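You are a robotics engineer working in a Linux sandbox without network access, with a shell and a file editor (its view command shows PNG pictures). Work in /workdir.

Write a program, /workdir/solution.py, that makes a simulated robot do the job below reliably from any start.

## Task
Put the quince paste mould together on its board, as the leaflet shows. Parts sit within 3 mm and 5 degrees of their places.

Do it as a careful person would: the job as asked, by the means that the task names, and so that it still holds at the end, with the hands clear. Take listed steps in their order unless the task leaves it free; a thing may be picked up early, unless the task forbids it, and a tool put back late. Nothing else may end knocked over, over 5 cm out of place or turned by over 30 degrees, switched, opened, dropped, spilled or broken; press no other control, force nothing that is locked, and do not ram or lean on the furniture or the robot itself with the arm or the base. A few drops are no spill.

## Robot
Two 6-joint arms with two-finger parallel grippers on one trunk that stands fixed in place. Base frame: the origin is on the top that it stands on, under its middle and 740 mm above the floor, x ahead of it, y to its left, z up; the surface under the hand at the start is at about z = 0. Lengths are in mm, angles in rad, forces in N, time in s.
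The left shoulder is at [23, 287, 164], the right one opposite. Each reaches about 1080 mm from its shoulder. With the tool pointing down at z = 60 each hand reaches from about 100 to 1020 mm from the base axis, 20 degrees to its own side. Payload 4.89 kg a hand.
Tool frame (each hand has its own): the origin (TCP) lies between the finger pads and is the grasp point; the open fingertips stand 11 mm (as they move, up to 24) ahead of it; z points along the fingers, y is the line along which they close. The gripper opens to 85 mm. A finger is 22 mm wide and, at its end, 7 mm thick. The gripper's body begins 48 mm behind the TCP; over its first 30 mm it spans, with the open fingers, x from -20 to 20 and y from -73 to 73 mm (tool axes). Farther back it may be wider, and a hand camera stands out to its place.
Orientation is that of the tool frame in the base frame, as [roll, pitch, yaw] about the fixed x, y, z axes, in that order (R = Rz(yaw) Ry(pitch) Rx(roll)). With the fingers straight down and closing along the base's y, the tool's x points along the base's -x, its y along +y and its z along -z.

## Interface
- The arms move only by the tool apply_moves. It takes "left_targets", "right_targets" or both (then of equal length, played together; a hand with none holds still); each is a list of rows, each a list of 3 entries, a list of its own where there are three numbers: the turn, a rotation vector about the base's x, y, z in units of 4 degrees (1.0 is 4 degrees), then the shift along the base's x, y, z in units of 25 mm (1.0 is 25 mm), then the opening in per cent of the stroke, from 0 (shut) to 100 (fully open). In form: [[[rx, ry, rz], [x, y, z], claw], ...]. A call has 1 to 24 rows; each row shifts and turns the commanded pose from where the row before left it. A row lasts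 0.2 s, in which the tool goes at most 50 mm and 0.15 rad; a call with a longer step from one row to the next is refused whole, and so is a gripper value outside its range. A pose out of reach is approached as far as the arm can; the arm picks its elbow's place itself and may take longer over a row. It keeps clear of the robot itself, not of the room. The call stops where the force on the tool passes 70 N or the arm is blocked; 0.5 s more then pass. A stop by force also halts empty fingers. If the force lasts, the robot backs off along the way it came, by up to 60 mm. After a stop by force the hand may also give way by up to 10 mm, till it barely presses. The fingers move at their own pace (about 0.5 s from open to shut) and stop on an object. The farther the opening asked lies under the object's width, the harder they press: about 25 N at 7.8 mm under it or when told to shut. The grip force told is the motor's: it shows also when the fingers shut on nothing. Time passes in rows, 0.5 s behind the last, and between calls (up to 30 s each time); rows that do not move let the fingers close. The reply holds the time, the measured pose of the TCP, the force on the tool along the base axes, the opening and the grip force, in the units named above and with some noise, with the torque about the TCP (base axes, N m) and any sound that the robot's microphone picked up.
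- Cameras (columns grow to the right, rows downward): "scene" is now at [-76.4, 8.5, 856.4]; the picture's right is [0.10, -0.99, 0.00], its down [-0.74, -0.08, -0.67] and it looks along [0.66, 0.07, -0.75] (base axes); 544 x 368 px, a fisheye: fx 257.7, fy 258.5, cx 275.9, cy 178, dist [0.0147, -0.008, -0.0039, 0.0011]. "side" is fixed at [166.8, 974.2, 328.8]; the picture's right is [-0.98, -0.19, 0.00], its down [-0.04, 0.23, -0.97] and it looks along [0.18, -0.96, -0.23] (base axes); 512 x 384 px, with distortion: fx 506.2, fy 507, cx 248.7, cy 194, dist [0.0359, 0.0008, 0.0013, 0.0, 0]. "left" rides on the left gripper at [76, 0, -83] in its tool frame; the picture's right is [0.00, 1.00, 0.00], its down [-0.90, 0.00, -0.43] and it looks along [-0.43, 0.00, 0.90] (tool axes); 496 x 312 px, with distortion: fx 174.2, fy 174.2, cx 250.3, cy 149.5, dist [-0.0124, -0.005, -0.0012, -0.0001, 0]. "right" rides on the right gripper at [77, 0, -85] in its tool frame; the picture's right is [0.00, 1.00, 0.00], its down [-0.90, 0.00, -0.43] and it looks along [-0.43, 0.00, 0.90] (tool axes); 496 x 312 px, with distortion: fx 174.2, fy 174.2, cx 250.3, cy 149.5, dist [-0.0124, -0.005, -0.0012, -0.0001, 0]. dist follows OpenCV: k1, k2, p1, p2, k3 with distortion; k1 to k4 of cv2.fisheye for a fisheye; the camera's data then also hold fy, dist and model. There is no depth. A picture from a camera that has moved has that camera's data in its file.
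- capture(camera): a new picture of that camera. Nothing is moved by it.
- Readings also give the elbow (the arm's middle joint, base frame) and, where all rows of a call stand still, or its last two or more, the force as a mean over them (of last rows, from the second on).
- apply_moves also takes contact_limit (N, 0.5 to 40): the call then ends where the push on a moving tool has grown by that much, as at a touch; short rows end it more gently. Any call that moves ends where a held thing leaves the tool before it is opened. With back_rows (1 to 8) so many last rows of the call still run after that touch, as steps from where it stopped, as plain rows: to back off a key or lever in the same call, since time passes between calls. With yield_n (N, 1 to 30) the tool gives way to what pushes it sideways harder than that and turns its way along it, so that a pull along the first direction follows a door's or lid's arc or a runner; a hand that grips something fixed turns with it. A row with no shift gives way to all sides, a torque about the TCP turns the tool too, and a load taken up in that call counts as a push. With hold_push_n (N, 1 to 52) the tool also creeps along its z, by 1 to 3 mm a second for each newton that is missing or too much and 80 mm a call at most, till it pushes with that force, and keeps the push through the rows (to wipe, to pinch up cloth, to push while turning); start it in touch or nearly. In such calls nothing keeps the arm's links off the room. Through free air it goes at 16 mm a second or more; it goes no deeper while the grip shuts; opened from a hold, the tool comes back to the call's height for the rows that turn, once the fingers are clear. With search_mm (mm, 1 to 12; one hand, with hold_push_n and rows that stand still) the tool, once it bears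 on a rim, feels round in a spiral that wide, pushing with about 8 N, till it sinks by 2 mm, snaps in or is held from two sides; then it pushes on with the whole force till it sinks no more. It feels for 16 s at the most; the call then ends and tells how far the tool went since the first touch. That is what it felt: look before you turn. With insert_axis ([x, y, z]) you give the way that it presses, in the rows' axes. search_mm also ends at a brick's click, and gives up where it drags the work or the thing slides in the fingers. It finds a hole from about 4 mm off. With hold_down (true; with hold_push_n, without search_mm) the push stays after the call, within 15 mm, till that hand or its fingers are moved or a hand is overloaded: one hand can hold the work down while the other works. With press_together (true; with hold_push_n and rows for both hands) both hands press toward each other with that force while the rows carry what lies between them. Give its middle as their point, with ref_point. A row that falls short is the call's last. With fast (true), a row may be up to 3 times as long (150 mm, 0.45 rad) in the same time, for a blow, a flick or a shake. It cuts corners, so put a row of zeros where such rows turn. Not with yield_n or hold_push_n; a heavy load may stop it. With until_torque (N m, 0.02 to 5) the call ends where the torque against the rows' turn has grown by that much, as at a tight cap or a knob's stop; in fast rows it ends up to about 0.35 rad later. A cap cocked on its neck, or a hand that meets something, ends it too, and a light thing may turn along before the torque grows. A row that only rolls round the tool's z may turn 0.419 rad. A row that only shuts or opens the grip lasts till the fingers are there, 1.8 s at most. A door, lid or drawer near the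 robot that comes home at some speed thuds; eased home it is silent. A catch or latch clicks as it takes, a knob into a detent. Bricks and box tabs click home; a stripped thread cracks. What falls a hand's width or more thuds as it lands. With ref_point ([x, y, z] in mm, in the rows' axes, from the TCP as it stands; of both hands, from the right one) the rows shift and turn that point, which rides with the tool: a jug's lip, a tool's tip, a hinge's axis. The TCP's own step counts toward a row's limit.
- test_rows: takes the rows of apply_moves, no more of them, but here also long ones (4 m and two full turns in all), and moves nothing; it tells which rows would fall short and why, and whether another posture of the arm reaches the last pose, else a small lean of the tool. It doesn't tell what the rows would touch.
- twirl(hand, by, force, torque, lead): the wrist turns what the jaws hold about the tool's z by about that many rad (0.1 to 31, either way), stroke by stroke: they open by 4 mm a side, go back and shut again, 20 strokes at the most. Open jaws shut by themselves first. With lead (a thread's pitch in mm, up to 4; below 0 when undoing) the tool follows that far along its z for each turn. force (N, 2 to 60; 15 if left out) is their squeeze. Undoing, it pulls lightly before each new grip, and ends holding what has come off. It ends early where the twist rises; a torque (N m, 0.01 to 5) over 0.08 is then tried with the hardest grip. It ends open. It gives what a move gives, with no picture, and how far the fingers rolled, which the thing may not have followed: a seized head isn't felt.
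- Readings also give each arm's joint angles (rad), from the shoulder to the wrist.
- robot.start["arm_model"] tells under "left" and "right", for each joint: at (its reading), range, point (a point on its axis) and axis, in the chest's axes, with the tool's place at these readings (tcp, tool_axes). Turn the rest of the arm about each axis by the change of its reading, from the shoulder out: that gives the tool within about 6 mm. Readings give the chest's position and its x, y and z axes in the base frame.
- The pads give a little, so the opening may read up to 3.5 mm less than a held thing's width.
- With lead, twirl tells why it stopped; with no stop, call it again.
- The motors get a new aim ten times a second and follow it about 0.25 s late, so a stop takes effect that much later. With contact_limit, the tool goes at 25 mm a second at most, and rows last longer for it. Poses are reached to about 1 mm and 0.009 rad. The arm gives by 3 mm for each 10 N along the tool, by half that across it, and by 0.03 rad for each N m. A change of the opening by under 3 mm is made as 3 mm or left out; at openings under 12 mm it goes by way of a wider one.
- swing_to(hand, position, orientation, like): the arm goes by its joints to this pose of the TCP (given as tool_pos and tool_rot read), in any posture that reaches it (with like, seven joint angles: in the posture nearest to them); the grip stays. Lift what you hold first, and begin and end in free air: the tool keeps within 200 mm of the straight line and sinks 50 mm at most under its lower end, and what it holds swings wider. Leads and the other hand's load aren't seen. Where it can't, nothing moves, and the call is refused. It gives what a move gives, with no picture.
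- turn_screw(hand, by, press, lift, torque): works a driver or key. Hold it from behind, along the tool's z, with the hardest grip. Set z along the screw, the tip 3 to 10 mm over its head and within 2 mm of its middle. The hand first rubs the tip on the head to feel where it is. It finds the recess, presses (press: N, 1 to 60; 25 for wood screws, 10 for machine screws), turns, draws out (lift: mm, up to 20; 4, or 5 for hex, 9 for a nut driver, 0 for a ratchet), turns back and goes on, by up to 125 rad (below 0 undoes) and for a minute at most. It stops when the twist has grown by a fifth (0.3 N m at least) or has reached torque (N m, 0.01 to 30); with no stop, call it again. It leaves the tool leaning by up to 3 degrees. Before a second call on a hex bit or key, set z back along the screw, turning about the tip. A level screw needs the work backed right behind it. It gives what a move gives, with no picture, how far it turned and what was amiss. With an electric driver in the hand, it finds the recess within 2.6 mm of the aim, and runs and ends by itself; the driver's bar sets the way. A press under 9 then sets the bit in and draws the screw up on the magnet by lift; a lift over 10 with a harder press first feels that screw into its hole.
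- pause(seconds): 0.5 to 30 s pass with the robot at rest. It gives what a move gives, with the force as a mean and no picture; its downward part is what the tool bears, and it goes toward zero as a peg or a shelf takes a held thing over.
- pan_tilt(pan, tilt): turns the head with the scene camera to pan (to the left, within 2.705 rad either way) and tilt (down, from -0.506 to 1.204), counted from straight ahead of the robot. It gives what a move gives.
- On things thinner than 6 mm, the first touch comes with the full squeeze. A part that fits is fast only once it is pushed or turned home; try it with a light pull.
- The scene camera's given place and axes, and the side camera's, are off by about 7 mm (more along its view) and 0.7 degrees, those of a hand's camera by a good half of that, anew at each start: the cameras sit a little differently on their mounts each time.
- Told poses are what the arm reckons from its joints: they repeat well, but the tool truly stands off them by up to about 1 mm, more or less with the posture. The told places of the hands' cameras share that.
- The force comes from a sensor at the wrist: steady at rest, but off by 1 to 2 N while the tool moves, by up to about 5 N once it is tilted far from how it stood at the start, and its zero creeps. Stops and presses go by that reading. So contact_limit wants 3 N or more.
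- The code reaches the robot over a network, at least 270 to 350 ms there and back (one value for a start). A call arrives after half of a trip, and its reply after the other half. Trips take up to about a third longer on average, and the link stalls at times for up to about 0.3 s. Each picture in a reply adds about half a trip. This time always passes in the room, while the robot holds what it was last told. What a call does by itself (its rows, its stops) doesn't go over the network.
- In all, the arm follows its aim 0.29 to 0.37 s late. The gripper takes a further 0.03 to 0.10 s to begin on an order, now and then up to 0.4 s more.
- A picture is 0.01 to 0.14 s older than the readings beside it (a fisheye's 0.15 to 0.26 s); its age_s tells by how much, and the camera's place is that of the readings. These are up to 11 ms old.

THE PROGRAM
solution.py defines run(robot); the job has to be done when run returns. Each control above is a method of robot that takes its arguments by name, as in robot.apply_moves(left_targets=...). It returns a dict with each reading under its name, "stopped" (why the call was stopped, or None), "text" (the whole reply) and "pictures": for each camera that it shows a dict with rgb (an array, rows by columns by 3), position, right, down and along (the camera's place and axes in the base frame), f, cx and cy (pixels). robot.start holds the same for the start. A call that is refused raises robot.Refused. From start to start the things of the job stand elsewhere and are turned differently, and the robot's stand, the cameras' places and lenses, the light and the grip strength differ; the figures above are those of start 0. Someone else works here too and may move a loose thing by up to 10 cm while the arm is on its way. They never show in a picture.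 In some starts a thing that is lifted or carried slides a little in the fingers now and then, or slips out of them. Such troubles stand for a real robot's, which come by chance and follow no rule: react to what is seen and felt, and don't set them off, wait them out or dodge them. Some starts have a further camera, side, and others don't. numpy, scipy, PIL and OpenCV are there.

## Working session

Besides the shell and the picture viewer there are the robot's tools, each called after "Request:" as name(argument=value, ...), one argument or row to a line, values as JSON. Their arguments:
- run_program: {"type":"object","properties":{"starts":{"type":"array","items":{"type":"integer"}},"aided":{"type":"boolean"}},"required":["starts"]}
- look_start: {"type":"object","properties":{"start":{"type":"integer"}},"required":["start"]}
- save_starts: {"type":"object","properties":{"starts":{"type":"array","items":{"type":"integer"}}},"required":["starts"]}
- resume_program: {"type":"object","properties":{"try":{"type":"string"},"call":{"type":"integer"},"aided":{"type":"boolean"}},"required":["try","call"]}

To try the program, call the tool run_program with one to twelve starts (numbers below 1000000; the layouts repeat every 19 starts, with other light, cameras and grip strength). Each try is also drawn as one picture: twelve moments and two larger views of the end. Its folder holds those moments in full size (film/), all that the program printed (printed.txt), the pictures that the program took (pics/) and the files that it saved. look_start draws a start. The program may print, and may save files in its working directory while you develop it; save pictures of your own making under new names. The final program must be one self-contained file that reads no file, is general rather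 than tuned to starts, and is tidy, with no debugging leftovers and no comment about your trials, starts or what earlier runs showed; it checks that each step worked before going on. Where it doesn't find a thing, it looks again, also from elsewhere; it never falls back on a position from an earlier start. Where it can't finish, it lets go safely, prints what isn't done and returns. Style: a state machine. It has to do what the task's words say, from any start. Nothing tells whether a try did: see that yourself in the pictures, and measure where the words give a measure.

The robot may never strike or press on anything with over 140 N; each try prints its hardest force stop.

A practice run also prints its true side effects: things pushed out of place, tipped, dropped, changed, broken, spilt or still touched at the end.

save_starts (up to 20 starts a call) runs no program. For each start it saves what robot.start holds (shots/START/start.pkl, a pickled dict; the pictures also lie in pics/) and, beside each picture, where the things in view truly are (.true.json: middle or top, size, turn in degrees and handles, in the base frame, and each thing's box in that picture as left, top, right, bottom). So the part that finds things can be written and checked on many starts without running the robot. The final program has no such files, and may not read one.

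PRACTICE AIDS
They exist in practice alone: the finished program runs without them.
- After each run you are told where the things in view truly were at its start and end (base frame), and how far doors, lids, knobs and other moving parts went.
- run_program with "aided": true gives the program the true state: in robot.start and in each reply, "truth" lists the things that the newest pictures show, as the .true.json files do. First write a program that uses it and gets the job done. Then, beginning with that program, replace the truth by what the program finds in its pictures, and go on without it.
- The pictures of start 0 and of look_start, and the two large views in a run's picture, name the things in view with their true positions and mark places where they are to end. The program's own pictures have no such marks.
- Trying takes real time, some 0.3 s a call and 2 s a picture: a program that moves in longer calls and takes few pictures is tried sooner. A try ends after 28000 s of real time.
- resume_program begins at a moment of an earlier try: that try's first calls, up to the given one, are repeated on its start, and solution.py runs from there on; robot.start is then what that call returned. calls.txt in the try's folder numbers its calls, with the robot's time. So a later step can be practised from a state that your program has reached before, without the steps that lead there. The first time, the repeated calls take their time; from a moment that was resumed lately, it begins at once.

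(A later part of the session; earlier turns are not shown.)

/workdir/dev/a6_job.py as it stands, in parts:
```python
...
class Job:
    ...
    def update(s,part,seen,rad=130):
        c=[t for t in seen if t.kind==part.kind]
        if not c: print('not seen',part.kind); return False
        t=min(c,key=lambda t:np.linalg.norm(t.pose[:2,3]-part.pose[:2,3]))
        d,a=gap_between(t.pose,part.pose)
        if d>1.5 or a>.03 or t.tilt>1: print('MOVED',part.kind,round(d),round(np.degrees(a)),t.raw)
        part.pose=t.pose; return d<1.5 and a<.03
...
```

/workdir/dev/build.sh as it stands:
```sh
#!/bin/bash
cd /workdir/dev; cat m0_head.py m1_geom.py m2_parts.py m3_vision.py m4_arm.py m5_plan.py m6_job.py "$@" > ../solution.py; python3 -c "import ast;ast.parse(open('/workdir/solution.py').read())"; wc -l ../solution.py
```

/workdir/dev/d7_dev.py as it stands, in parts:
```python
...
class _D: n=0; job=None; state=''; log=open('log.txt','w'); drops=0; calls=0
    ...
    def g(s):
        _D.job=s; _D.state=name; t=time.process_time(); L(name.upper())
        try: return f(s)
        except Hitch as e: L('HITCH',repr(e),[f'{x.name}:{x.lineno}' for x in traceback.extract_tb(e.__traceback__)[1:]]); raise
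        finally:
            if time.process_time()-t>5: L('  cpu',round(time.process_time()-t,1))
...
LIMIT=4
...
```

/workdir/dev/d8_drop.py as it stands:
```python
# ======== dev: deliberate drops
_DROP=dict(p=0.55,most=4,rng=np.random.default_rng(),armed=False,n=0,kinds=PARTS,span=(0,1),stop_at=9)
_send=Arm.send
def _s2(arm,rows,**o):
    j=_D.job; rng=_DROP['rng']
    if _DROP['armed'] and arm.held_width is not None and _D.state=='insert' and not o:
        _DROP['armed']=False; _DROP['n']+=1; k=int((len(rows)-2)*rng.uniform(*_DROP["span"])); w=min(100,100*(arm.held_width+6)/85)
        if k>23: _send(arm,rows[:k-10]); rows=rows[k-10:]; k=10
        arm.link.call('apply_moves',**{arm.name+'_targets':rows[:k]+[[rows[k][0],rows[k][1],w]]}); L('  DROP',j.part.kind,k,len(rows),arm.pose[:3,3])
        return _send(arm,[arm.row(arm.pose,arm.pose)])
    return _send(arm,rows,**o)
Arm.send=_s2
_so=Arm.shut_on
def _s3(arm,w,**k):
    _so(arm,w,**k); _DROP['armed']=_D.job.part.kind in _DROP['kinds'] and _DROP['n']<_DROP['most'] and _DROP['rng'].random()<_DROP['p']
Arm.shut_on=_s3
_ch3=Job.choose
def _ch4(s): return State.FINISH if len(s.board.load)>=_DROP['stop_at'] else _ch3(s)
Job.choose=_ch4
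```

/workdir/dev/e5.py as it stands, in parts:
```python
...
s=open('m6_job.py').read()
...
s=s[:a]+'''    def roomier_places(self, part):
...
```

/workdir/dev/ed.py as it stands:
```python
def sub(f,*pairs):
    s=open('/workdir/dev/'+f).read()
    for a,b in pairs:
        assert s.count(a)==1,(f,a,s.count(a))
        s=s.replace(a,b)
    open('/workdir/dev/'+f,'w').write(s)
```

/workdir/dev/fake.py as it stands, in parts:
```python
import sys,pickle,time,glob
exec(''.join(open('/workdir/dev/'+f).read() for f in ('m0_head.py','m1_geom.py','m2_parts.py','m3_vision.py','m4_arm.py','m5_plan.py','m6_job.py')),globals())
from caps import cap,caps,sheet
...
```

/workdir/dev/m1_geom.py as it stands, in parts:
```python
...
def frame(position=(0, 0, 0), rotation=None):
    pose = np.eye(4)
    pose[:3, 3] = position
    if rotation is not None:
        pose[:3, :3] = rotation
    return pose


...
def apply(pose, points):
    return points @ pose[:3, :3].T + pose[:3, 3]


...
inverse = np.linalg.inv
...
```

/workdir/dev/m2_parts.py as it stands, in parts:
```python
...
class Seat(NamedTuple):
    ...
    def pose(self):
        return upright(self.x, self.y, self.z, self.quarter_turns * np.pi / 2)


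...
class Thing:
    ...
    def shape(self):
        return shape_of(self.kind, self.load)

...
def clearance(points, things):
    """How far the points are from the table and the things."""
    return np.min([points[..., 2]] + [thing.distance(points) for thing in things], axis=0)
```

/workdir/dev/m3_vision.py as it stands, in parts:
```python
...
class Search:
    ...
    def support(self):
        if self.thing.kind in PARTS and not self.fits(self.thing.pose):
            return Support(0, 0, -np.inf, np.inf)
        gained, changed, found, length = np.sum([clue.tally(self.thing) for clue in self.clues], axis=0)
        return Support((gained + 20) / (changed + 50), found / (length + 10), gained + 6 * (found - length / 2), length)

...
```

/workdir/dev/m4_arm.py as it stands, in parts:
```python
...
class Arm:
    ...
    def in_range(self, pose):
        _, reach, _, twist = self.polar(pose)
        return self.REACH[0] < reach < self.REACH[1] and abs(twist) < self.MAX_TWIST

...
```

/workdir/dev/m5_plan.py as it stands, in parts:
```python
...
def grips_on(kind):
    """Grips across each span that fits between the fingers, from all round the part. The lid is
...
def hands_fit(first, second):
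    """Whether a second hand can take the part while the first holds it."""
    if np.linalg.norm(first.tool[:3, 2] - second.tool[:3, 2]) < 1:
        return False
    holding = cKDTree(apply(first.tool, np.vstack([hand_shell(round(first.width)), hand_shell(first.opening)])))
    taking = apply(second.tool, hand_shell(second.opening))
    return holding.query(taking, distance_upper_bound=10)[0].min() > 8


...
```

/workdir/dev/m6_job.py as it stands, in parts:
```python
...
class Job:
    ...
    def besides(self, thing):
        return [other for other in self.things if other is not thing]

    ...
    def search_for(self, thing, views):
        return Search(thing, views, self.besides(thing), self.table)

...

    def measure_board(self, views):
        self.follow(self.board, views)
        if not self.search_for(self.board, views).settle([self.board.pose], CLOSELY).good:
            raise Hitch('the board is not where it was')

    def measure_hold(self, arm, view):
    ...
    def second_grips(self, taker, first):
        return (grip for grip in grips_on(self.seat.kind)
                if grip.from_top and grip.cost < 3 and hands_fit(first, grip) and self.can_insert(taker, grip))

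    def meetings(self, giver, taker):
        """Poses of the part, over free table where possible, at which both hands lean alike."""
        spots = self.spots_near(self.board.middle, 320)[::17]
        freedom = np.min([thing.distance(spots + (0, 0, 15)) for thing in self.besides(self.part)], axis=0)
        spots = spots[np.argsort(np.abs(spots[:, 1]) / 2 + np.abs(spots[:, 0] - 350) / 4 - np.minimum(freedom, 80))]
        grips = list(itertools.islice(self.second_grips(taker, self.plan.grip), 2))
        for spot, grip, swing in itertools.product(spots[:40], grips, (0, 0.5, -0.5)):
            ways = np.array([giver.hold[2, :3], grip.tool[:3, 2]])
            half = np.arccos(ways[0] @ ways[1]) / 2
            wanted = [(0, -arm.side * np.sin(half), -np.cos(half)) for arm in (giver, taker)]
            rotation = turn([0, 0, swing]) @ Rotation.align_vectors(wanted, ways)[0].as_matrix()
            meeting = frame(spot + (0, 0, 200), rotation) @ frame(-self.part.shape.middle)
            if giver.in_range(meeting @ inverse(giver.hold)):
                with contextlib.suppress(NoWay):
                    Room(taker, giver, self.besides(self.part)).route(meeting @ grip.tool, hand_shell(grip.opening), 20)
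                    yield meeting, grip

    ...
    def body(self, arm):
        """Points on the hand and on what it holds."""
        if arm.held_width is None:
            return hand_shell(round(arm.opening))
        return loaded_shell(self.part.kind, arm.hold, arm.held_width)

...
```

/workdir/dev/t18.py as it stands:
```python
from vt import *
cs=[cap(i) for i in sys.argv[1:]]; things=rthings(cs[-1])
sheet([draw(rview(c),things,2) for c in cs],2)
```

```bash
cd /workdir; grep -E "HITCH|DROP|HAND_OVER|DRAG|no plan|n=4 |shut|go failed|plan |cpu" runs/030_start148/log.txt | awk '$1>420' | cut -c1-330; echo; grep -h DROP runs/030*/log.txt | awk '{printf "%s %s | ", $3,$NF}'; echo; grep -B12 "board is not" runs/030_start149/log.txt | cut -c1-200;  grep -E "DROP|n=4 " runs/030_start150/log.txt | cut -c1-200
```

```text
430   shut 11.9 [0.6, -0.9, 0.7]
465   plan left 2.0 top True w 8.0 [  0.    0.   54.4   0.  180.    0. ] tilt 0 lean 0
476   plan left 2.1 top True w 8.0 [  0.    0.   54.4   0.  180.    0. ] tilt 0 lean 0
487   shut 7.9 [0.1, 0.0, 0.2]
526   plan right 2.5 top True w 8.0 [  0.    0.   54.4   0.  180.    0. ] tilt 0 lean 0
540   plan right 2.0 top True w 8.0 [  0.    0.   54.4   0.  180.    0. ] tilt 0 lean 0
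551   shut 7.9 [-1.4, 0.4, 0.2]
580   plan right 2.1 top True w 8.0 [  0.    0.   54.4   0.  180.    0. ] tilt 0 lean 0
592   plan right 1.9 top True w 8.0 [  0.    0.   54.4   0.  180.    0. ] tilt 0 lean 0
603   shut 7.9 [-0.4, 0.1, -0.3]
632   plan right 1.8 top True w 13.8 [  0.    0.   44.4   0.  180.    0. ] tilt 0 lean 0
642   plan right 1.8 top True w 13.8 [  0.    0.   44.4   0.  180.    0. ] tilt 0 lean 0
654   shut 14.0 [-1.4, 0.2, -0.3]
659   DROP bar 3 12 [ 456.7 -202.3  156.4]
661 HITCH Slipped('the right hand has lost its part') ['insert:1164', 'travel:1548', '_go2:1688', 'go:771', 'play:766', '_s2:1712', 'send:752', 'check_hold:745']
680   bar n=4 v=5 c=0.78 e=0.93 m=7716 x=901 at [ 461.9 -212.3   21.8] d [  -0.     0.     0.1   -0.     0.1 -180. ] err [0.9 0.7 0.8] tilt 0
680   cpu 9.2
680   plan right 1.7 top True w 13.8 [  0.    0.   44.4   0.  180.    0. ] tilt 0 lean 0
699   plan right 1.7 top True w 13.8 [  0.    0.   44.4   0.  180.    0. ] tilt 0 lean 0
714   shut 14.0 [-1.5, 0.7, 0.4]
720   DROP bar 6 10 [ 406.3 -112.7  156.5]
722 HITCH Slipped('the right hand has lost its part') ['insert:1164', 'travel:1548', '_go2:1688', 'go:771', 'play:766', '_s2:1712', 'send:752', 'check_hold:745']
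743   bar n=4 v=5 c=0.85 e=0.97 m=13085 x=1096 at [ 389.7 -181.8    6.9] d [  -0.     0.2   -0.    -0.     0.5 -180. ] err [ 0.7  1.2 -0.1] tilt 90
743   cpu 8.8
743   plan right 12.5 top False w 42.0 [-25.  -17.5  21.  -90.   -0.   -0. ] tilt 0 lean 0
761   plan right 12.5 top False w 42.0 [-25.  -17.5  21.  -90.   -0.   -0. ] tilt 0 lean 0
767 HITCH Hitch('the bar is not where it was') ['pick:1124']
788   bar n=4 v=5 c=0.86 e=0.97 m=11777 x=1015 at [ 439.9 -225.9    6.7] d [-0.  -0.   0.  -0.   0.   0.1] err [ 0.9  0.1 -0.3] tilt 90
788   cpu 8.4
788   plan right 14.2 top False w 42.0 [  25.    17.5   21.     0.   127.3 -127.3] tilt 0 lean 0
806   plan right 14.2 top False w 42.0 [  25.    17.5   21.     0.   127.3 -127.3] tilt 0 lean 0
818   shut 42.1 [-1.5, -0.2, 0.4]
821 HAND_OVER
850   shut 14.0 [0.2, -0.5, -2.0]
866   DROP bar 6 29 [232.8  -0.4 207.6]
867 HITCH Slipped('the left hand has lost its part') ['insert:1164', 'travel:1548', '_go2:1688', 'go:771', 'play:766', '_s2:1712', 'send:752', 'check_hold:745']
889   bar n=4 v=5 c=0.76 e=0.93 m=7261 x=906 at [269.9 -43.   19.1] d [   0.3   -0.2   -1.3    1.1    0.  -179.9] 
889   cpu 8.9
889   plan left 12.9 top False w 13.8 [  0.    0.  -11.2   0.    0.  180. ] tilt 11 lean 9
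920   plan left 12.8 top False w 13.8 [  0.    0.  -11.2   0.    0.  180. ] tilt 9 lean 9
936   shut 14.0 [-1.4, -0.1, 1.8]
939 HAND_OVER
944 HITCH Hitch('the hands cannot meet') ['hand_over:1149']
944   cpu 11.5
1051   bar n=4 v=5 c=0.76 e=0.94 m=7635 x=927 at [419.7 261.8  20.2] d [   1.     0.2   -0.3    5.4    0.7 -179.8] err [ 0.7 -0.2 -0.8] tilt 180
1051   cpu 8.4
1051   plan left 12.0 top False w 13.8 [ 25.    0.   -2.4   0.    0.  180. ] tilt 1 lean 0
1079   plan left 11.9 top False w 13.8 [ 25.    0.   -2.4   0.    0.  180. ] tilt 0 lean 0
1094   shut 14.0 [0.7, -1.1, -0.6]
1097 HAND_OVER
1099 HITCH Hitch('the hands cannot meet') ['hand_over:1149']
1099   cpu 6.3
1172   bar n=4 v=5 c=0.74 e=0.92 m=7387 x=924 at [459.4 221.4  20.5] d [   0.2    0.    42.3   -0.  -179.5    0.2] 
1172   cpu 7.9
1172   plan left 13.3 top False w 13.8 [-25.    0.   -2.4   0.    0.    0. ] tilt 0 lean 0
1195   plan left 13.3 top False w 13.8 [-25.    0.   -2.4   0.    0.    0. ] tilt 0 lean 0
1206   shut 14.0 [-0.1, -0.2, -0.4]
1209 HAND_OVER
1212 HITCH Hitch('the hands cannot meet') ['hand_over:1149']
1212   cpu 5.4
1284   bar n=4 v=5 c=0.75 e=0.92 m=7453 x=918 at [419.9 270.6  20.1] d [  -0.1    0.1   -0.2   -0.4    0.4 -180. ] 
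1284   cpu 8.4
1299   plan right 14.2 top False w 13.8 [-25.    0.   -2.4   0.    0.    0. ] tilt 0 lean 0
1315   plan right 13.7 top False w 13.8 [-25.    0.   -2.4   0.    0.    0. ] tilt 0 lean 0
1326   shut 14.0 [-1.0, 0.7, 0.6]
1329 HAND_OVER
1337 HITCH Hitch('the hands cannot meet') ['hand_over:1149']
1337   cpu 5.1
1399   bar n=4 v=5 c=0.76 e=0.94 m=7752 x=994 at [ 360.9 -270.2   21.3] d [-0.1  0.1  0.1  0.4  0.7 -0. ] err [ 0.9 -0.2  0.3] tilt 180
1399   cpu 7.7
1399   plan right 14.0 top False w 13.8 [ 25.    0.   -2.4   0.    0.  180. ] tilt 0 lean 0
1416   plan right 14.0 top False w 13.8 [ 25.    0.   -2.4   0.    0.  180. ] tilt 0 lean 0
1432   shut 14.0 [-3.2, -0.4, 4.6]
1434 HAND_OVER
1502   go failed from [ 22.4 183.2 700.4  96.4 151.6  -0.3] to [230.3  49.4 212.2  68.6  70.5 -70.3] at [232.7  53.5 551.   68.4  72.3 -68.7] n 44 [-1.2, -0.9, -3.8] .0 right_joint angles: [-0.061, -0.23, 0.0, 2.677, 0.962, 0.063, 0.106] right_elbow: [-36.9, -407.0, 578.0] left joints allow a turn about the tool's z of: [0.698, 
1502 HITCH Hitch('the left hand fell short') ['hand_over:1144', 'travel:1548', '_go2:1688', 'go:777']
1502   cpu 6.5
1582   cpu 6.1
1582 HITCH NoWay('the left hand has no clear way') ['search:1195', 'tour:1326', 'park:1555', 'route:901']

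bar 156.1] | bar 156.1] | bar 185.9] | bar 150.7] | bar 174.3] | bar 214.2] | bar 201.8] | bar 186.8] | bar 156.5] | bar 198.1] | bar 156.8] | bar 177.2] | bar 156.4] | bar 156.5] | bar 207.6] | bar 156.5] | bar 165.7] | bar 128.7] | lid 172.4] | bar 174.3] | bar 213.6] | bar 212.5] | bar 211.2] | bar 174.7] | bar 205.7] | bar 174.2] | bar 173.8] | bar 156.5] | bar 196.2] | bar 172.5] | bar 221.1] | 
917 PICK
929   cap 93 left
929   lid n=1 v=1 c=0.96 e=0.95 m=15920 x=275 at [436.8 137.2  19.7] d [ 0.6 -0.   0.7 -0.1 -0.2  0. ] err [-0.2 -1.8  0.7] tilt 0
929   lid n=1 v=3 c=0.96 e=0.95 m=36423 x=913 at [436.7 137.5  19.5] d [-0.3  0.  -0.2  0.   0.  -0. ] err [-0.3 -1.5  0.5] tilt 0
934   shut 16.1 [-0.5, -1.3, 2.4]
938 INSERT
940   cap 94 left
940   lid n=1 v=1 c=0.94 e=0.95 m=14456 x=238 at [310.7  -2.7 150.1] d [-0.2  1.3  1.5  0.1  0.2  0.1] err [-1.3 -1.7  1.1] tilt 0
940   lid n=5 v=1 c=0.95 e=0.94 m=14454 x=238 at [310.7  -2.7 149.7] d [-0.1  1.2  4.2  0.1  0.   0.1] err [-1.3 -1.7  0.7] tilt 0
940   board n=1 v=1 c=0.37 e=0.54 m=843 x=111 at [306.8  -2.3  54. ] d [-0.2  4.   0.   0.   0.  -1. ] 
940   board n=1 v=1 c=0.24 e=0.36 m=369 x=99 at [294.6  98.   54. ] d [-5.8  0.4  0.   0.   0.  -0. ] 
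940   board n=1 v=1 c=0.35 e=0.44 m=767 x=89 at [310.8  -2.8  54. ] d [-0.7  0.  -0.   0.   0.  -0.1] 
940 HITCH Hitch('the board is not where it was') ['insert:1167', 'measure_board:1386']
468   DROP bar 3 14 [398.3 -92.8 174.3]
492   bar n=4 v=5 c=0.81 e=0.96 m=9127 x=820 at [ 395.7 -222.2    5.2] d [ 0.   0.3 -0.   0.8 -0.2  0.3] err [-0.3 -0.2 -1.8] tilt 90
560   DROP bar 5 29 [219.   39.1 213.6]
584   bar n=4 v=5 c=0.86 e=0.98 m=14961 x=1137 at [192.2  49.7   7.5] d [-0.  0. -0. -0.  0. -0.] err [ 0.2 -0.3  0.5] tilt 90
666   DROP bar 1 8 [236.7  26.7 212.5]
697   bar n=4 v=5 c=0.76 e=0.97 m=7418 x=744 at [215.9 207.3   6.8] d [  0.1  -0.4   0.   -0.3   1.2 179.7] err [ 0.9  0.3 -0.2] tilt 90
772   DROP bar 1 8 [221.8  49.  211.2]
796   bar n=4 v=5 c=0.78 e=0.97 m=9941 x=744 at [144.  -77.9   7.4] d [-0.  -0.3 -0.  -0.9  0.  -0. ] err [1.  0.1 0.4] tilt 90
```

View /workdir/runs/030_start148/film.png

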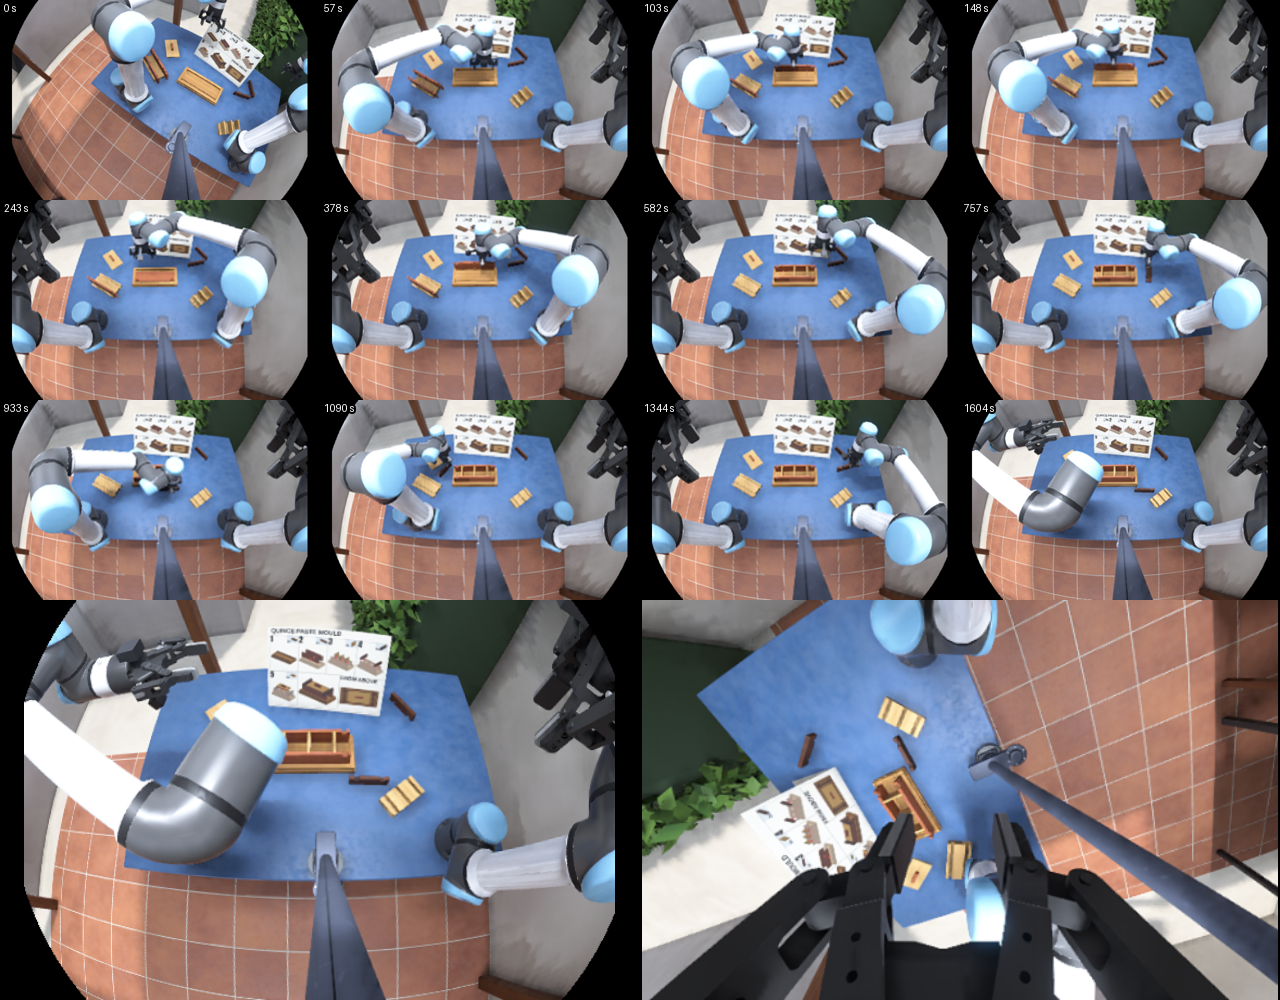

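```bash
cd /workdir/dev; python3 t18.py 030_start149:94 030_start145:$(grep -A1 INSERT ../runs/030_start145/log.txt | grep cap | tail -1 | awk '{print $3}'); grep -h -A5 "INSERT" ../runs/028*/log.txt ../runs/030*/log.txt | grep -A3 "lid n=1" | grep board | cut -c1-120
```

```text
653   board n=1 v=1 c=0.86 e=0.83 m=5826 x=198 at [361.4  51.3  54. ] d [ 0.9  0.4  0.   0.   0.  -0.2] 
653   board n=1 v=1 c=0.86 e=0.84 m=5836 x=198 at [361.6  51.3  54. ] d [ 0.9  0.2  0.   0.   0.  -0.1] 
567   board n=1 v=1 c=0.82 e=0.86 m=6457 x=203 at [309.1   0.3  54. ] d [-0.2 -1.3  0.   0.   0.  -0. ] 
567   board n=1 v=1 c=0.82 e=0.87 m=6453 x=203 at [309.4   0.3  54. ] d [-0.2 -1.   0.   0.   0.   0.1] 
546   board n=1 v=1 c=0.78 e=0.88 m=5353 x=201 at [312.2 -51.6  54. ] d [ 0.3 -0.1  0.   0.   0.   0.2] 
503   board n=1 v=1 c=0.84 e=0.89 m=6496 x=209 at [ 359.  -100.3   54. ] d [ 0.3 -0.2  0.   0.   0.   0.3] 
503   board n=1 v=1 c=0.84 e=0.89 m=6470 x=206 at [ 358.8 -100.3   54. ] d [ 0.3 -0.4  0.   0.   0.   0.2] 
556   board n=1 v=1 c=0.66 e=0.85 m=3403 x=174 at [309.8   0.2  54. ] d [-0.9  0.7  0.   0.   0.   0.1] 
556   board n=1 v=1 c=0.66 e=0.85 m=3389 x=172 at [309.5   0.2  54. ] d [-0.9  0.5  0.   0.   0.  -0. ] 
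550   board n=1 v=1 c=0.83 e=0.87 m=5755 x=202 at [360.1 -50.   54. ] d [ 0.3  0.4 -0.   0.   0.   0.3] 
550   board n=1 v=1 c=0.84 e=0.87 m=5781 x=205 at [359.9 -50.1  54. ] d [0.3 0.6 0.  0.  0.  0.2] 
641   board n=1 v=1 c=0.85 e=0.85 m=7057 x=328 at [260.4  50.2  54. ] d [ 0.7  0.3  0.   0.   0.  -0.2] 
641   board n=1 v=1 c=0.85 e=0.85 m=7054 x=328 at [260.3  50.2  54. ] d [ 0.7  0.4  0.   0.   0.  -0.2] 
520   board n=1 v=1 c=0.83 e=0.81 m=4929 x=187 at [359.9 -50.3  54. ] d [ 0.1  0.7  0.   0.   0.  -0.1] 
1007   board n=1 v=1 c=0.80 e=0.86 m=6267 x=290 at [361.1 -50.8  54. ] d [-0.3  0.5  0.   0.   0.  -0.2] 
985   board n=1 v=1 c=0.81 e=0.88 m=5864 x=206 at [310.9 -99.4  54. ] d [0.7 0.9 0.  0.  0.  0.3] 
985   board n=1 v=1 c=0.81 e=0.88 m=5864 x=206 at [310.5 -99.4  54. ] d [0.7 0.6 0.  0.  0.  0.1] 
990   board n=1 v=1 c=0.84 e=0.86 m=7171 x=321 at [309.7  -0.7  54. ] d [ 1.5 -1.3 -0.   0.   0.   0.2] 
990   board n=1 v=1 c=0.84 e=0.87 m=7172 x=321 at [309.8  -0.6  54. ] d [ 1.5 -1.2  0.   0.   0.   0.2] 
940   board n=1 v=1 c=0.37 e=0.54 m=843 x=111 at [306.8  -2.3  54. ] d [-0.2  4.   0.   0.   0.  -1. ] 
940   board n=1 v=1 c=0.24 e=0.36 m=369 x=99 at [294.6  98.   54. ] d [-5.8  0.4  0.   0.   0.  -0. ] 
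1016   board n=1 v=1 c=0.63 e=0.86 m=2913 x=166 at [311.   -1.2  54. ] d [-0.   0.5  0.   0.   0.  -0.1] 
1016   board n=1 v=1 c=0.63 e=0.86 m=2911 x=166 at [311.1  -1.2  54. ] d [-0.   0.4  0.   0.   0.  -0.1] 
948   board n=1 v=1 c=0.63 e=0.82 m=2889 x=161 at [360.7  50.5  54. ] d [0.5 0.9 0.  0.  0.  0.7] 
948   board n=1 v=1 c=0.63 e=0.82 m=2889 x=161 at [360.7  50.5  54. ] d [-0. -0.  0.  0.  0. -0.] 
933   board n=1 v=1 c=0.85 e=0.90 m=7321 x=305 at [310.  -49.3  54. ] d [-0.   0.7  0.   0.   0.   0.1] 
1039   board n=1 v=1 c=0.83 e=0.88 m=5247 x=196 at [310.  -46.9  54. ] d [0.  0.3 0.  0.  0.  0. ] 
```

View /workdir/v/a.png

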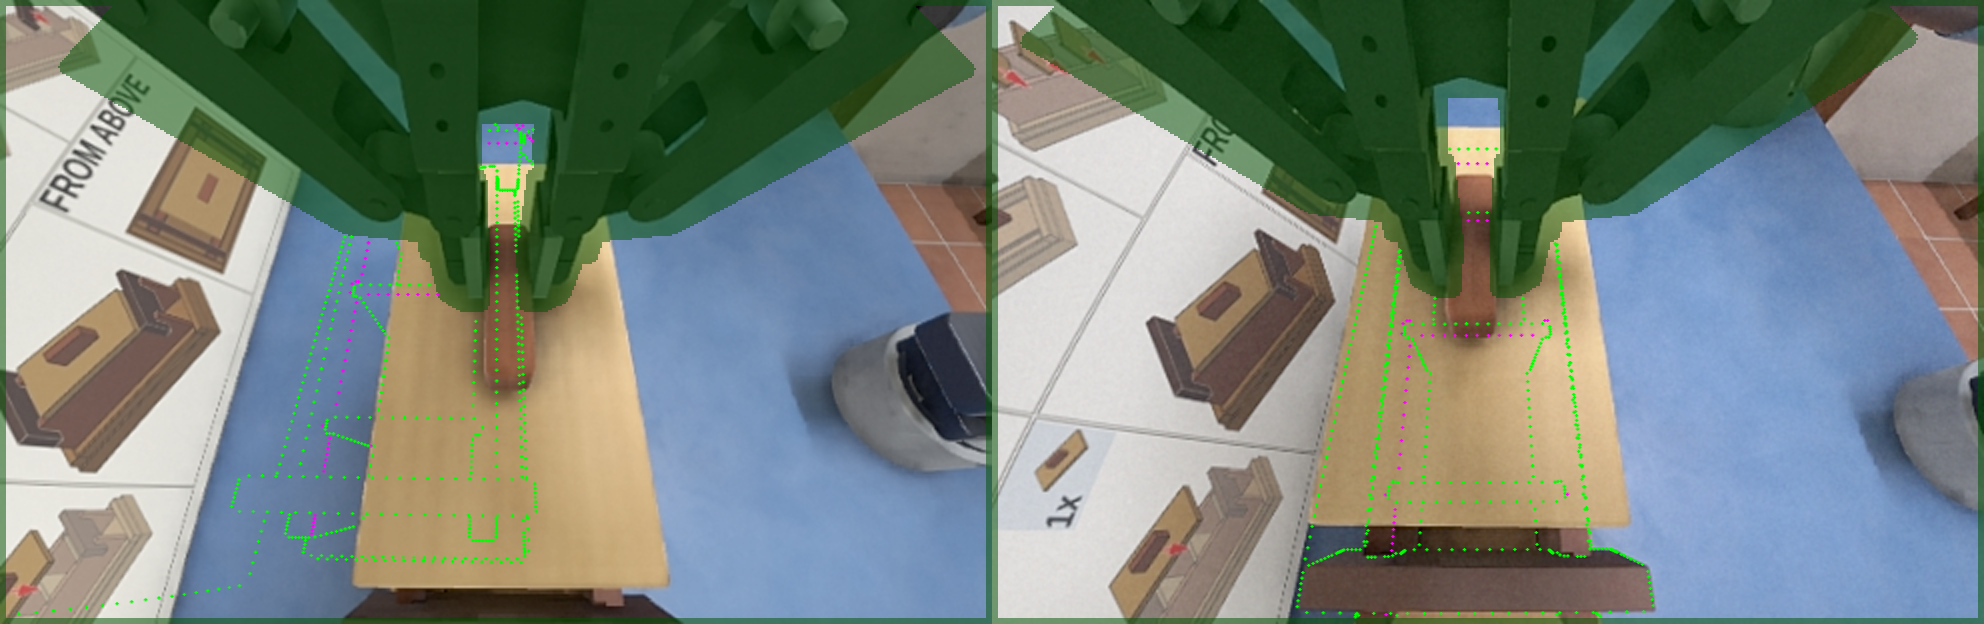

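```bash
cd /workdir/dev; cat > e10.py <<'EOF'
from ed import sub
sub('m5_plan.py',
('''    """Whether a second hand can take the part while the first holds it."""
    if np.linalg.norm(first.tool[:3, 2] - second.tool[:3, 2]) < 1:
        return False
''','''    """Whether a second hand, at 60 to 125 degrees to the first, can take the part from it."""
    if not -0.57 < first.tool[:3, 2] @ second.tool[:3, 2] <= 0.501:
        return False
'''))
sub('m6_job.py',
("grip.from_top and grip.cost < 3 and hands_fit","grip.from_top and grip.cost < 5 and hands_fit"),
("""    def measure_board(self, views):
        self.follow""","""    def measure_board(self, views):
        \"\"\"Measures the board anew, unless what the hand holds all but hides it.\"\"\"
        if self.search_for(self.board, views).support().extent < 150:
            return
        self.follow"""),
('''"""Poses of the part, over free table where possible, at which both hands lean alike."""''',
 '''"""Poses of the part, low over free table where possible, at which both hands lean alike."""'''),
("""        for spot, grip, swing in itertools.product(spots[:40], grips, (0, 0.5, -0.5)):
""","""        for spot, height, grip, swing in itertools.product(spots[:40], (130, 170, 210), grips, (0, 0.5, -0.5)):
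"""),
("""frame(spot + (0, 0, 200), rotation) @ frame(-self.part.shape.middle)
            if giver.in_range(meeting @ inverse(giver.hold)):
""","""frame(spot + (0, 0, height), rotation) @ frame(-self.part.shape.middle)
            tool = meeting @ inverse(giver.hold)
            if giver.in_range(tool) and clearance(apply(tool, self.body(giver)), self.besides(self.part)).min() > 30:
"""))
EOF
python3 e10.py; cat t26.py; python3 - <<'EOF'
from fake import *
for kind in ('side','wall','bar','lid'):
    gs=grips_on(kind); tops=[g for g in gs if g.from_top and g.cost<5]
    up=[g for g in gs if g.tool[2,2]>0.7]
    ok=[(round(g.cost,1),g.width,round(np.degrees(np.arccos(g.tool[2,2])))) for g in up if any(hands_fit(g,t) for t in tops)]
    print(kind,len(gs),len(tops),len(up),len(ok),ok[:4])
EOF
```

```text
from fake import *
j=job_at(sys.argv[1]); v=[float(x) for x in sys.argv[3:]]
sh=shape_of(sys.argv[2]); j.attend_to(Thing(sys.argv[2],upright(*v[:3],np.radians(v[3]))@frame(rotation=turn([np.radians(v[4]),0,0]))@frame(-sh.middle)))
t=time.time(); p=j.best_plan([j.part]); print(p and (p.arm.name,p.grip.width,six(p.grip.tool)),time.time()-t); t=time.time()
for arm,tool,shift in itertools.islice(j.drags(j.part),3): print(arm.name,six(tool),shift,time.time()-t)
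side 840 84 180 144 [(np.float64(2.0), np.float64(12.0), 20), (np.float64(2.0), np.float64(12.0), 20), (np.float64(2.0), np.float64(12.0), 20), (np.float64(2.0), np.float64(12.0), 20)]
wall 640 64 100 76 [(np.float64(2.6), np.float64(8.0), 20), (np.float64(2.6), np.float64(8.0), 20), (np.float64(2.6), np.float64(8.0), 20), (np.float64(2.6), np.float64(8.0), 20)]
bar 600 80 140 104 [(np.float64(2.6), np.float64(13.8), 20), (np.float64(2.6), np.float64(13.8), 20), (np.float64(2.6), np.float64(13.8), 20), (np.float64(2.6), np.float64(13.8), 20)]
lid 1320 48 280 64 [(np.float64(2.0), np.float64(69.0), 20), (np.float64(2.0), np.float64(69.0), 20), (np.float64(2.0), np.float64(69.0), 20), (np.float64(2.0), np.float64(69.0), 20)]
```

```bash
cd /workdir/dev; cat > d8b.py <<'EOF'
_DROP.update(p=1,most=2,kinds={'lid'},span=(0.1,1),stop_at=9); LIMIT=7
_pl=Job.plans
def _pl2(s,parts):
    r=_pl(s,parts)
    return [p for p in r if p.symmetry[2,2]<0] if len(s.board.load)==3 and not s.failed_plans and not any(t.kind=='wall' and abs(t.pose[2,2])<0.9 for t in parts) else r
Job.plans=_pl2
EOF
./build.sh d7_dev.py d8_drop.py d8b.py
```

```text
1731 ../solution.py
```

Request:
run_program(
  starts=[154,155,156,157,158,159],
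  aided=true,
)

```text
start 154: the program ran to its end; ended at 868 s after 632 calls; force stops 0; side effects: none; picture: runs/031_start154/film.png
truly, at the start (base frame, mm): mould side middle [376.0, 326.0, 47.0], turned -88.0 degrees; mould side middle [312.0, 324.0, 47.0], turned 92.0 degrees; cross wall middle [192.0, -194.0, 43.0], turned 4.0 degrees; cross wall middle [196.0, -243.0, 43.0], turned 4.0 degrees; cross wall middle [199.0, -293.0, 43.0], turned 4.0 degrees; dark tie bar middle [417.0, -49.0, 21.0], turned 88.0 degrees; dark tie bar middle [295.0, -295.0, 21.0], turned -110.0 degrees; mould lid middle [596.0, 270.0, 19.0], turned 26.0 degrees; leaflet middle [601.0, -90.0, 133.0], turned -84.0 degrees; mould board middle [310.0, 0.0, 17.0], turned -90.0 degrees; long rack middle [344.0, 325.0, 13.0], turned -88.0 degrees; short rack middle [196.0, -243.0, 13.0], turned 4.0 degrees
truly, at the end (base frame, mm): mould side middle [268.0, 1.0, 55.0], turned 90.0 degrees; mould side middle [352.0, 1.0, 55.0], turned -90.0 degrees; cross wall middle [311.0, 1.0, 59.0], turned 0.0 degrees; cross wall middle [311.0, -79.0, 59.0], turned -180.0 degrees; cross wall middle [311.0, 81.0, 59.0], turned 0.0 degrees; dark tie bar middle [310.0, -111.0, 87.0], turned -180.0 degrees; dark tie bar middle [310.0, 113.0, 87.0], turned 180.0 degrees; mould lid middle [310.0, 1.0, 103.0], turned 90.0 degrees
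HAND_OVER: the wall sits askew in the fingers
PICK: the lid is not where it was
INSERT: the left hand has lost its part
INSERT: the right hand has lost its part
The mould is together.

start 155: the program ran to its end; ended at 834 s after 611 calls; force stops 0; side effects: none; picture: runs/031_start155/film.png
truly, at the start (base frame, mm): mould side middle [414.0, 360.0, 47.0], turned -75.0 degrees; mould side middle [352.0, 343.0, 47.0], turned 105.0 degrees; cross wall middle [213.0, -208.0, 43.0], turned -11.0 degrees; cross wall middle [204.0, -257.0, 43.0], turned -11.0 degrees; cross wall middle [195.0, -306.0, 43.0], turned -11.0 degrees; dark tie bar middle [457.0, -362.0, 21.0], turned 133.0 degrees; dark tie bar middle [454.0, 13.0, 21.0], turned -74.0 degrees; mould lid middle [587.0, 316.0, 19.0], turned 81.0 degrees; leaflet middle [610.0, -52.0, 133.0], turned -87.0 degrees; long rack middle [383.0, 351.0, 13.0], turned -75.0 degrees; mould board middle [310.0, 0.0, 17.0], turned -90.0 degrees; short rack middle [204.0, -257.0, 13.0], turned -11.0 degrees
truly, at the end (base frame, mm): mould side middle [269.0, 1.0, 55.0], turned 90.0 degrees; mould side middle [351.0, 1.0, 55.0], turned -90.0 degrees; cross wall middle [310.0, 0.0, 59.0], turned 0.0 degrees; cross wall middle [310.0, -80.0, 59.0], turned -180.0 degrees; cross wall middle [310.0, 81.0, 59.0], turned 0.0 degrees; dark tie bar middle [310.0, 113.0, 87.0], turned -180.0 degrees; dark tie bar middle [310.0, -111.0, 87.0], turned 0.0 degrees; mould lid middle [310.0, 1.0, 103.0], turned -90.0 degrees
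HAND_OVER: the left hand has missed its part
INSERT: the left hand has lost its part
INSERT: the left hand has lost its part
The mould is together.

start 156: the program ran to its end; ended at 735 s after 499 calls; force stops 0; side effects: none; picture: runs/031_start156/film.png
truly, at the start (base frame, mm): mould side middle [277.0, 253.0, 47.0], turned -93.0 degrees; mould side middle [213.0, 256.0, 47.0], turned 87.0 degrees; cross wall middle [294.0, -273.0, 43.0], turned -9.0 degrees; cross wall middle [287.0, -323.0, 43.0], turned -9.0 degrees; cross wall middle [279.0, -372.0, 43.0], turned -9.0 degrees; dark tie bar middle [104.0, -261.0, 21.0], turned -55.0 degrees; dark tie bar middle [379.0, -308.0, 21.0], turned 109.0 degrees; mould lid middle [469.0, 312.0, 19.0], turned -100.0 degrees; leaflet middle [580.0, -46.0, 133.0], turned -100.0 degrees; mould board middle [310.0, -50.0, 17.0], turned -90.0 degrees; short rack middle [287.0, -323.0, 13.0], turned -9.0 degrees
truly, at the end (base frame, mm): mould side middle [269.0, -50.0, 55.0], turned 90.0 degrees; mould side middle [352.0, -51.0, 55.0], turned -90.0 degrees; cross wall middle [310.0, -51.0, 59.0], turned 0.0 degrees; cross wall middle [310.0, 29.0, 59.0], turned 0.0 degrees; cross wall middle [310.0, -131.0, 59.0], turned 0.0 degrees; dark tie bar middle [310.0, -163.0, 87.0], turned 0.0 degrees; dark tie bar middle [310.0, 61.0, 87.0], turned 180.0 degrees; mould lid middle [309.0, -51.0, 103.0], turned 90.0 degrees
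INSERT: the left hand has lost its part
INSERT: the left hand has lost its part
The mould is together.

start 157: the program ran to its end; ended at 1063 s after 765 calls; force stops 0; side effects: none; picture: runs/031_start157/film.png
truly, at the start (base frame, mm): mould side middle [299.0, 249.0, 47.0], turned -80.0 degrees; mould side middle [236.0, 239.0, 47.0], turned 100.0 degrees; cross wall middle [359.0, -320.0, 43.0], turned -10.0 degrees; cross wall middle [350.0, -369.0, 43.0], turned -10.0 degrees; cross wall middle [342.0, -418.0, 43.0], turned -10.0 degrees; dark tie bar middle [362.0, -562.0, 21.0], turned -31.0 degrees; dark tie bar middle [469.0, -270.0, 21.0], turned 91.0 degrees; mould lid middle [578.0, 295.0, 19.0], turned -75.0 degrees; mould board middle [360.0, -100.0, 17.0], turned -90.0 degrees; leaflet middle [641.0, -232.0, 133.0], turned -89.0 degrees; long rack middle [267.0, 244.0, 13.0], turned -80.0 degrees; short rack middle [350.0, -369.0, 13.0], turned -10.0 degrees
truly, at the end (base frame, mm): mould side middle [402.0, -100.0, 55.0], turned -90.0 degrees; mould side middle [319.0, -100.0, 55.0], turned 90.0 degrees; cross wall middle [360.0, -100.0, 59.0], turned 0.0 degrees; cross wall middle [361.0, -180.0, 59.0], turned -180.0 degrees; cross wall middle [360.0, -20.0, 59.0], turned 0.0 degrees; dark tie bar middle [360.0, 12.0, 87.0], turned 0.0 degrees; dark tie bar middle [361.0, -212.0, 87.0], turned 0.0 degrees; mould lid middle [361.0, -101.0, 103.0], turned 90.0 degrees
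HAND_OVER: the right hand fell short
INSERT: the left hand has lost its part
INSERT: the left hand has lost its part
PICK: the left hand has missed its part
The mould is together.

start 158: the program ran to its end; ended at 885 s after 549 calls; force stops 0; side effects: none; picture: runs/031_start158/film.png
truly, at the start (base frame, mm): mould side middle [292.0, 346.0, 47.0], turned -82.0 degrees; mould side middle [229.0, 337.0, 47.0], turned 98.0 degrees; cross wall middle [195.0, -264.0, 43.0], turned 5.0 degrees; cross wall middle [199.0, -314.0, 43.0], turned 5.0 degrees; cross wall middle [204.0, -364.0, 43.0], turned 5.0 degrees; dark tie bar middle [-34.0, -182.0, 21.0], turned 124.0 degrees; dark tie bar middle [404.0, -315.0, 21.0], turned -115.0 degrees; mould lid middle [464.0, 362.0, 19.0], turned 165.0 degrees; leaflet middle [511.0, 40.0, 133.0], turned -87.0 degrees; mould board middle [210.0, 0.0, 17.0], turned -90.0 degrees
truly, at the end (base frame, mm): mould side middle [252.0, 1.0, 55.0], turned -90.0 degrees; mould side middle [169.0, 1.0, 55.0], turned 90.0 degrees; cross wall middle [211.0, 1.0, 59.0], turned 0.0 degrees; cross wall middle [211.0, -80.0, 59.0], turned 0.0 degrees; cross wall middle [211.0, 80.0, 59.0], turned 180.0 degrees; dark tie bar middle [210.0, -111.0, 87.0], turned 180.0 degrees; dark tie bar middle [211.0, 112.0, 87.0], turned -180.0 degrees; mould lid middle [211.0, 0.0, 103.0], turned 90.0 degrees
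INSERT: the wall sits askew in the fingers
INSERT: the left hand has lost its part
INSERT: the left hand has lost its part
The mould is together.

start 159: the program ran to its end; ended at 855 s after 510 calls; force stops 0; side effects: none; picture: runs/031_start159/film.png
truly, at the start (base frame, mm): mould side middle [297.0, 312.0, 47.0], turned -84.0 degrees; mould side middle [234.0, 305.0, 47.0], turned 96.0 degrees; cross wall middle [164.0, -258.0, 43.0], turned 36.0 degrees; cross wall middle [194.0, -299.0, 43.0], turned 36.0 degrees; cross wall middle [223.0, -339.0, 43.0], turned 36.0 degrees; dark tie bar middle [149.0, 23.0, 21.0], turned 134.0 degrees; dark tie bar middle [438.0, -280.0, 21.0], turned -108.0 degrees; mould lid middle [619.0, 221.0, 19.0], turned -149.0 degrees; leaflet middle [616.0, -103.0, 133.0], turned -85.0 degrees; short rack middle [194.0, -299.0, 13.0], turned 36.0 degrees; mould board middle [310.0, 0.0, 17.0], turned -90.0 degrees
truly, at the end (base frame, mm): mould side middle [269.0, 1.0, 55.0], turned 90.0 degrees; mould side middle [352.0, 1.0, 55.0], turned -90.0 degrees; cross wall middle [310.0, 1.0, 59.0], turned -180.0 degrees; cross wall middle [310.0, 81.0, 59.0], turned 0.0 degrees; cross wall middle [310.0, -79.0, 59.0], turned -180.0 degrees; dark tie bar middle [311.0, 112.0, 87.0], turned -180.0 degrees; dark tie bar middle [311.0, -111.0, 87.0], turned -180.0 degrees; mould lid middle [310.0, 0.0, 103.0], turned 90.0 degrees
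INSERT: the left hand has lost its part
INSERT: the left hand has lost its part
The mould is together.
```

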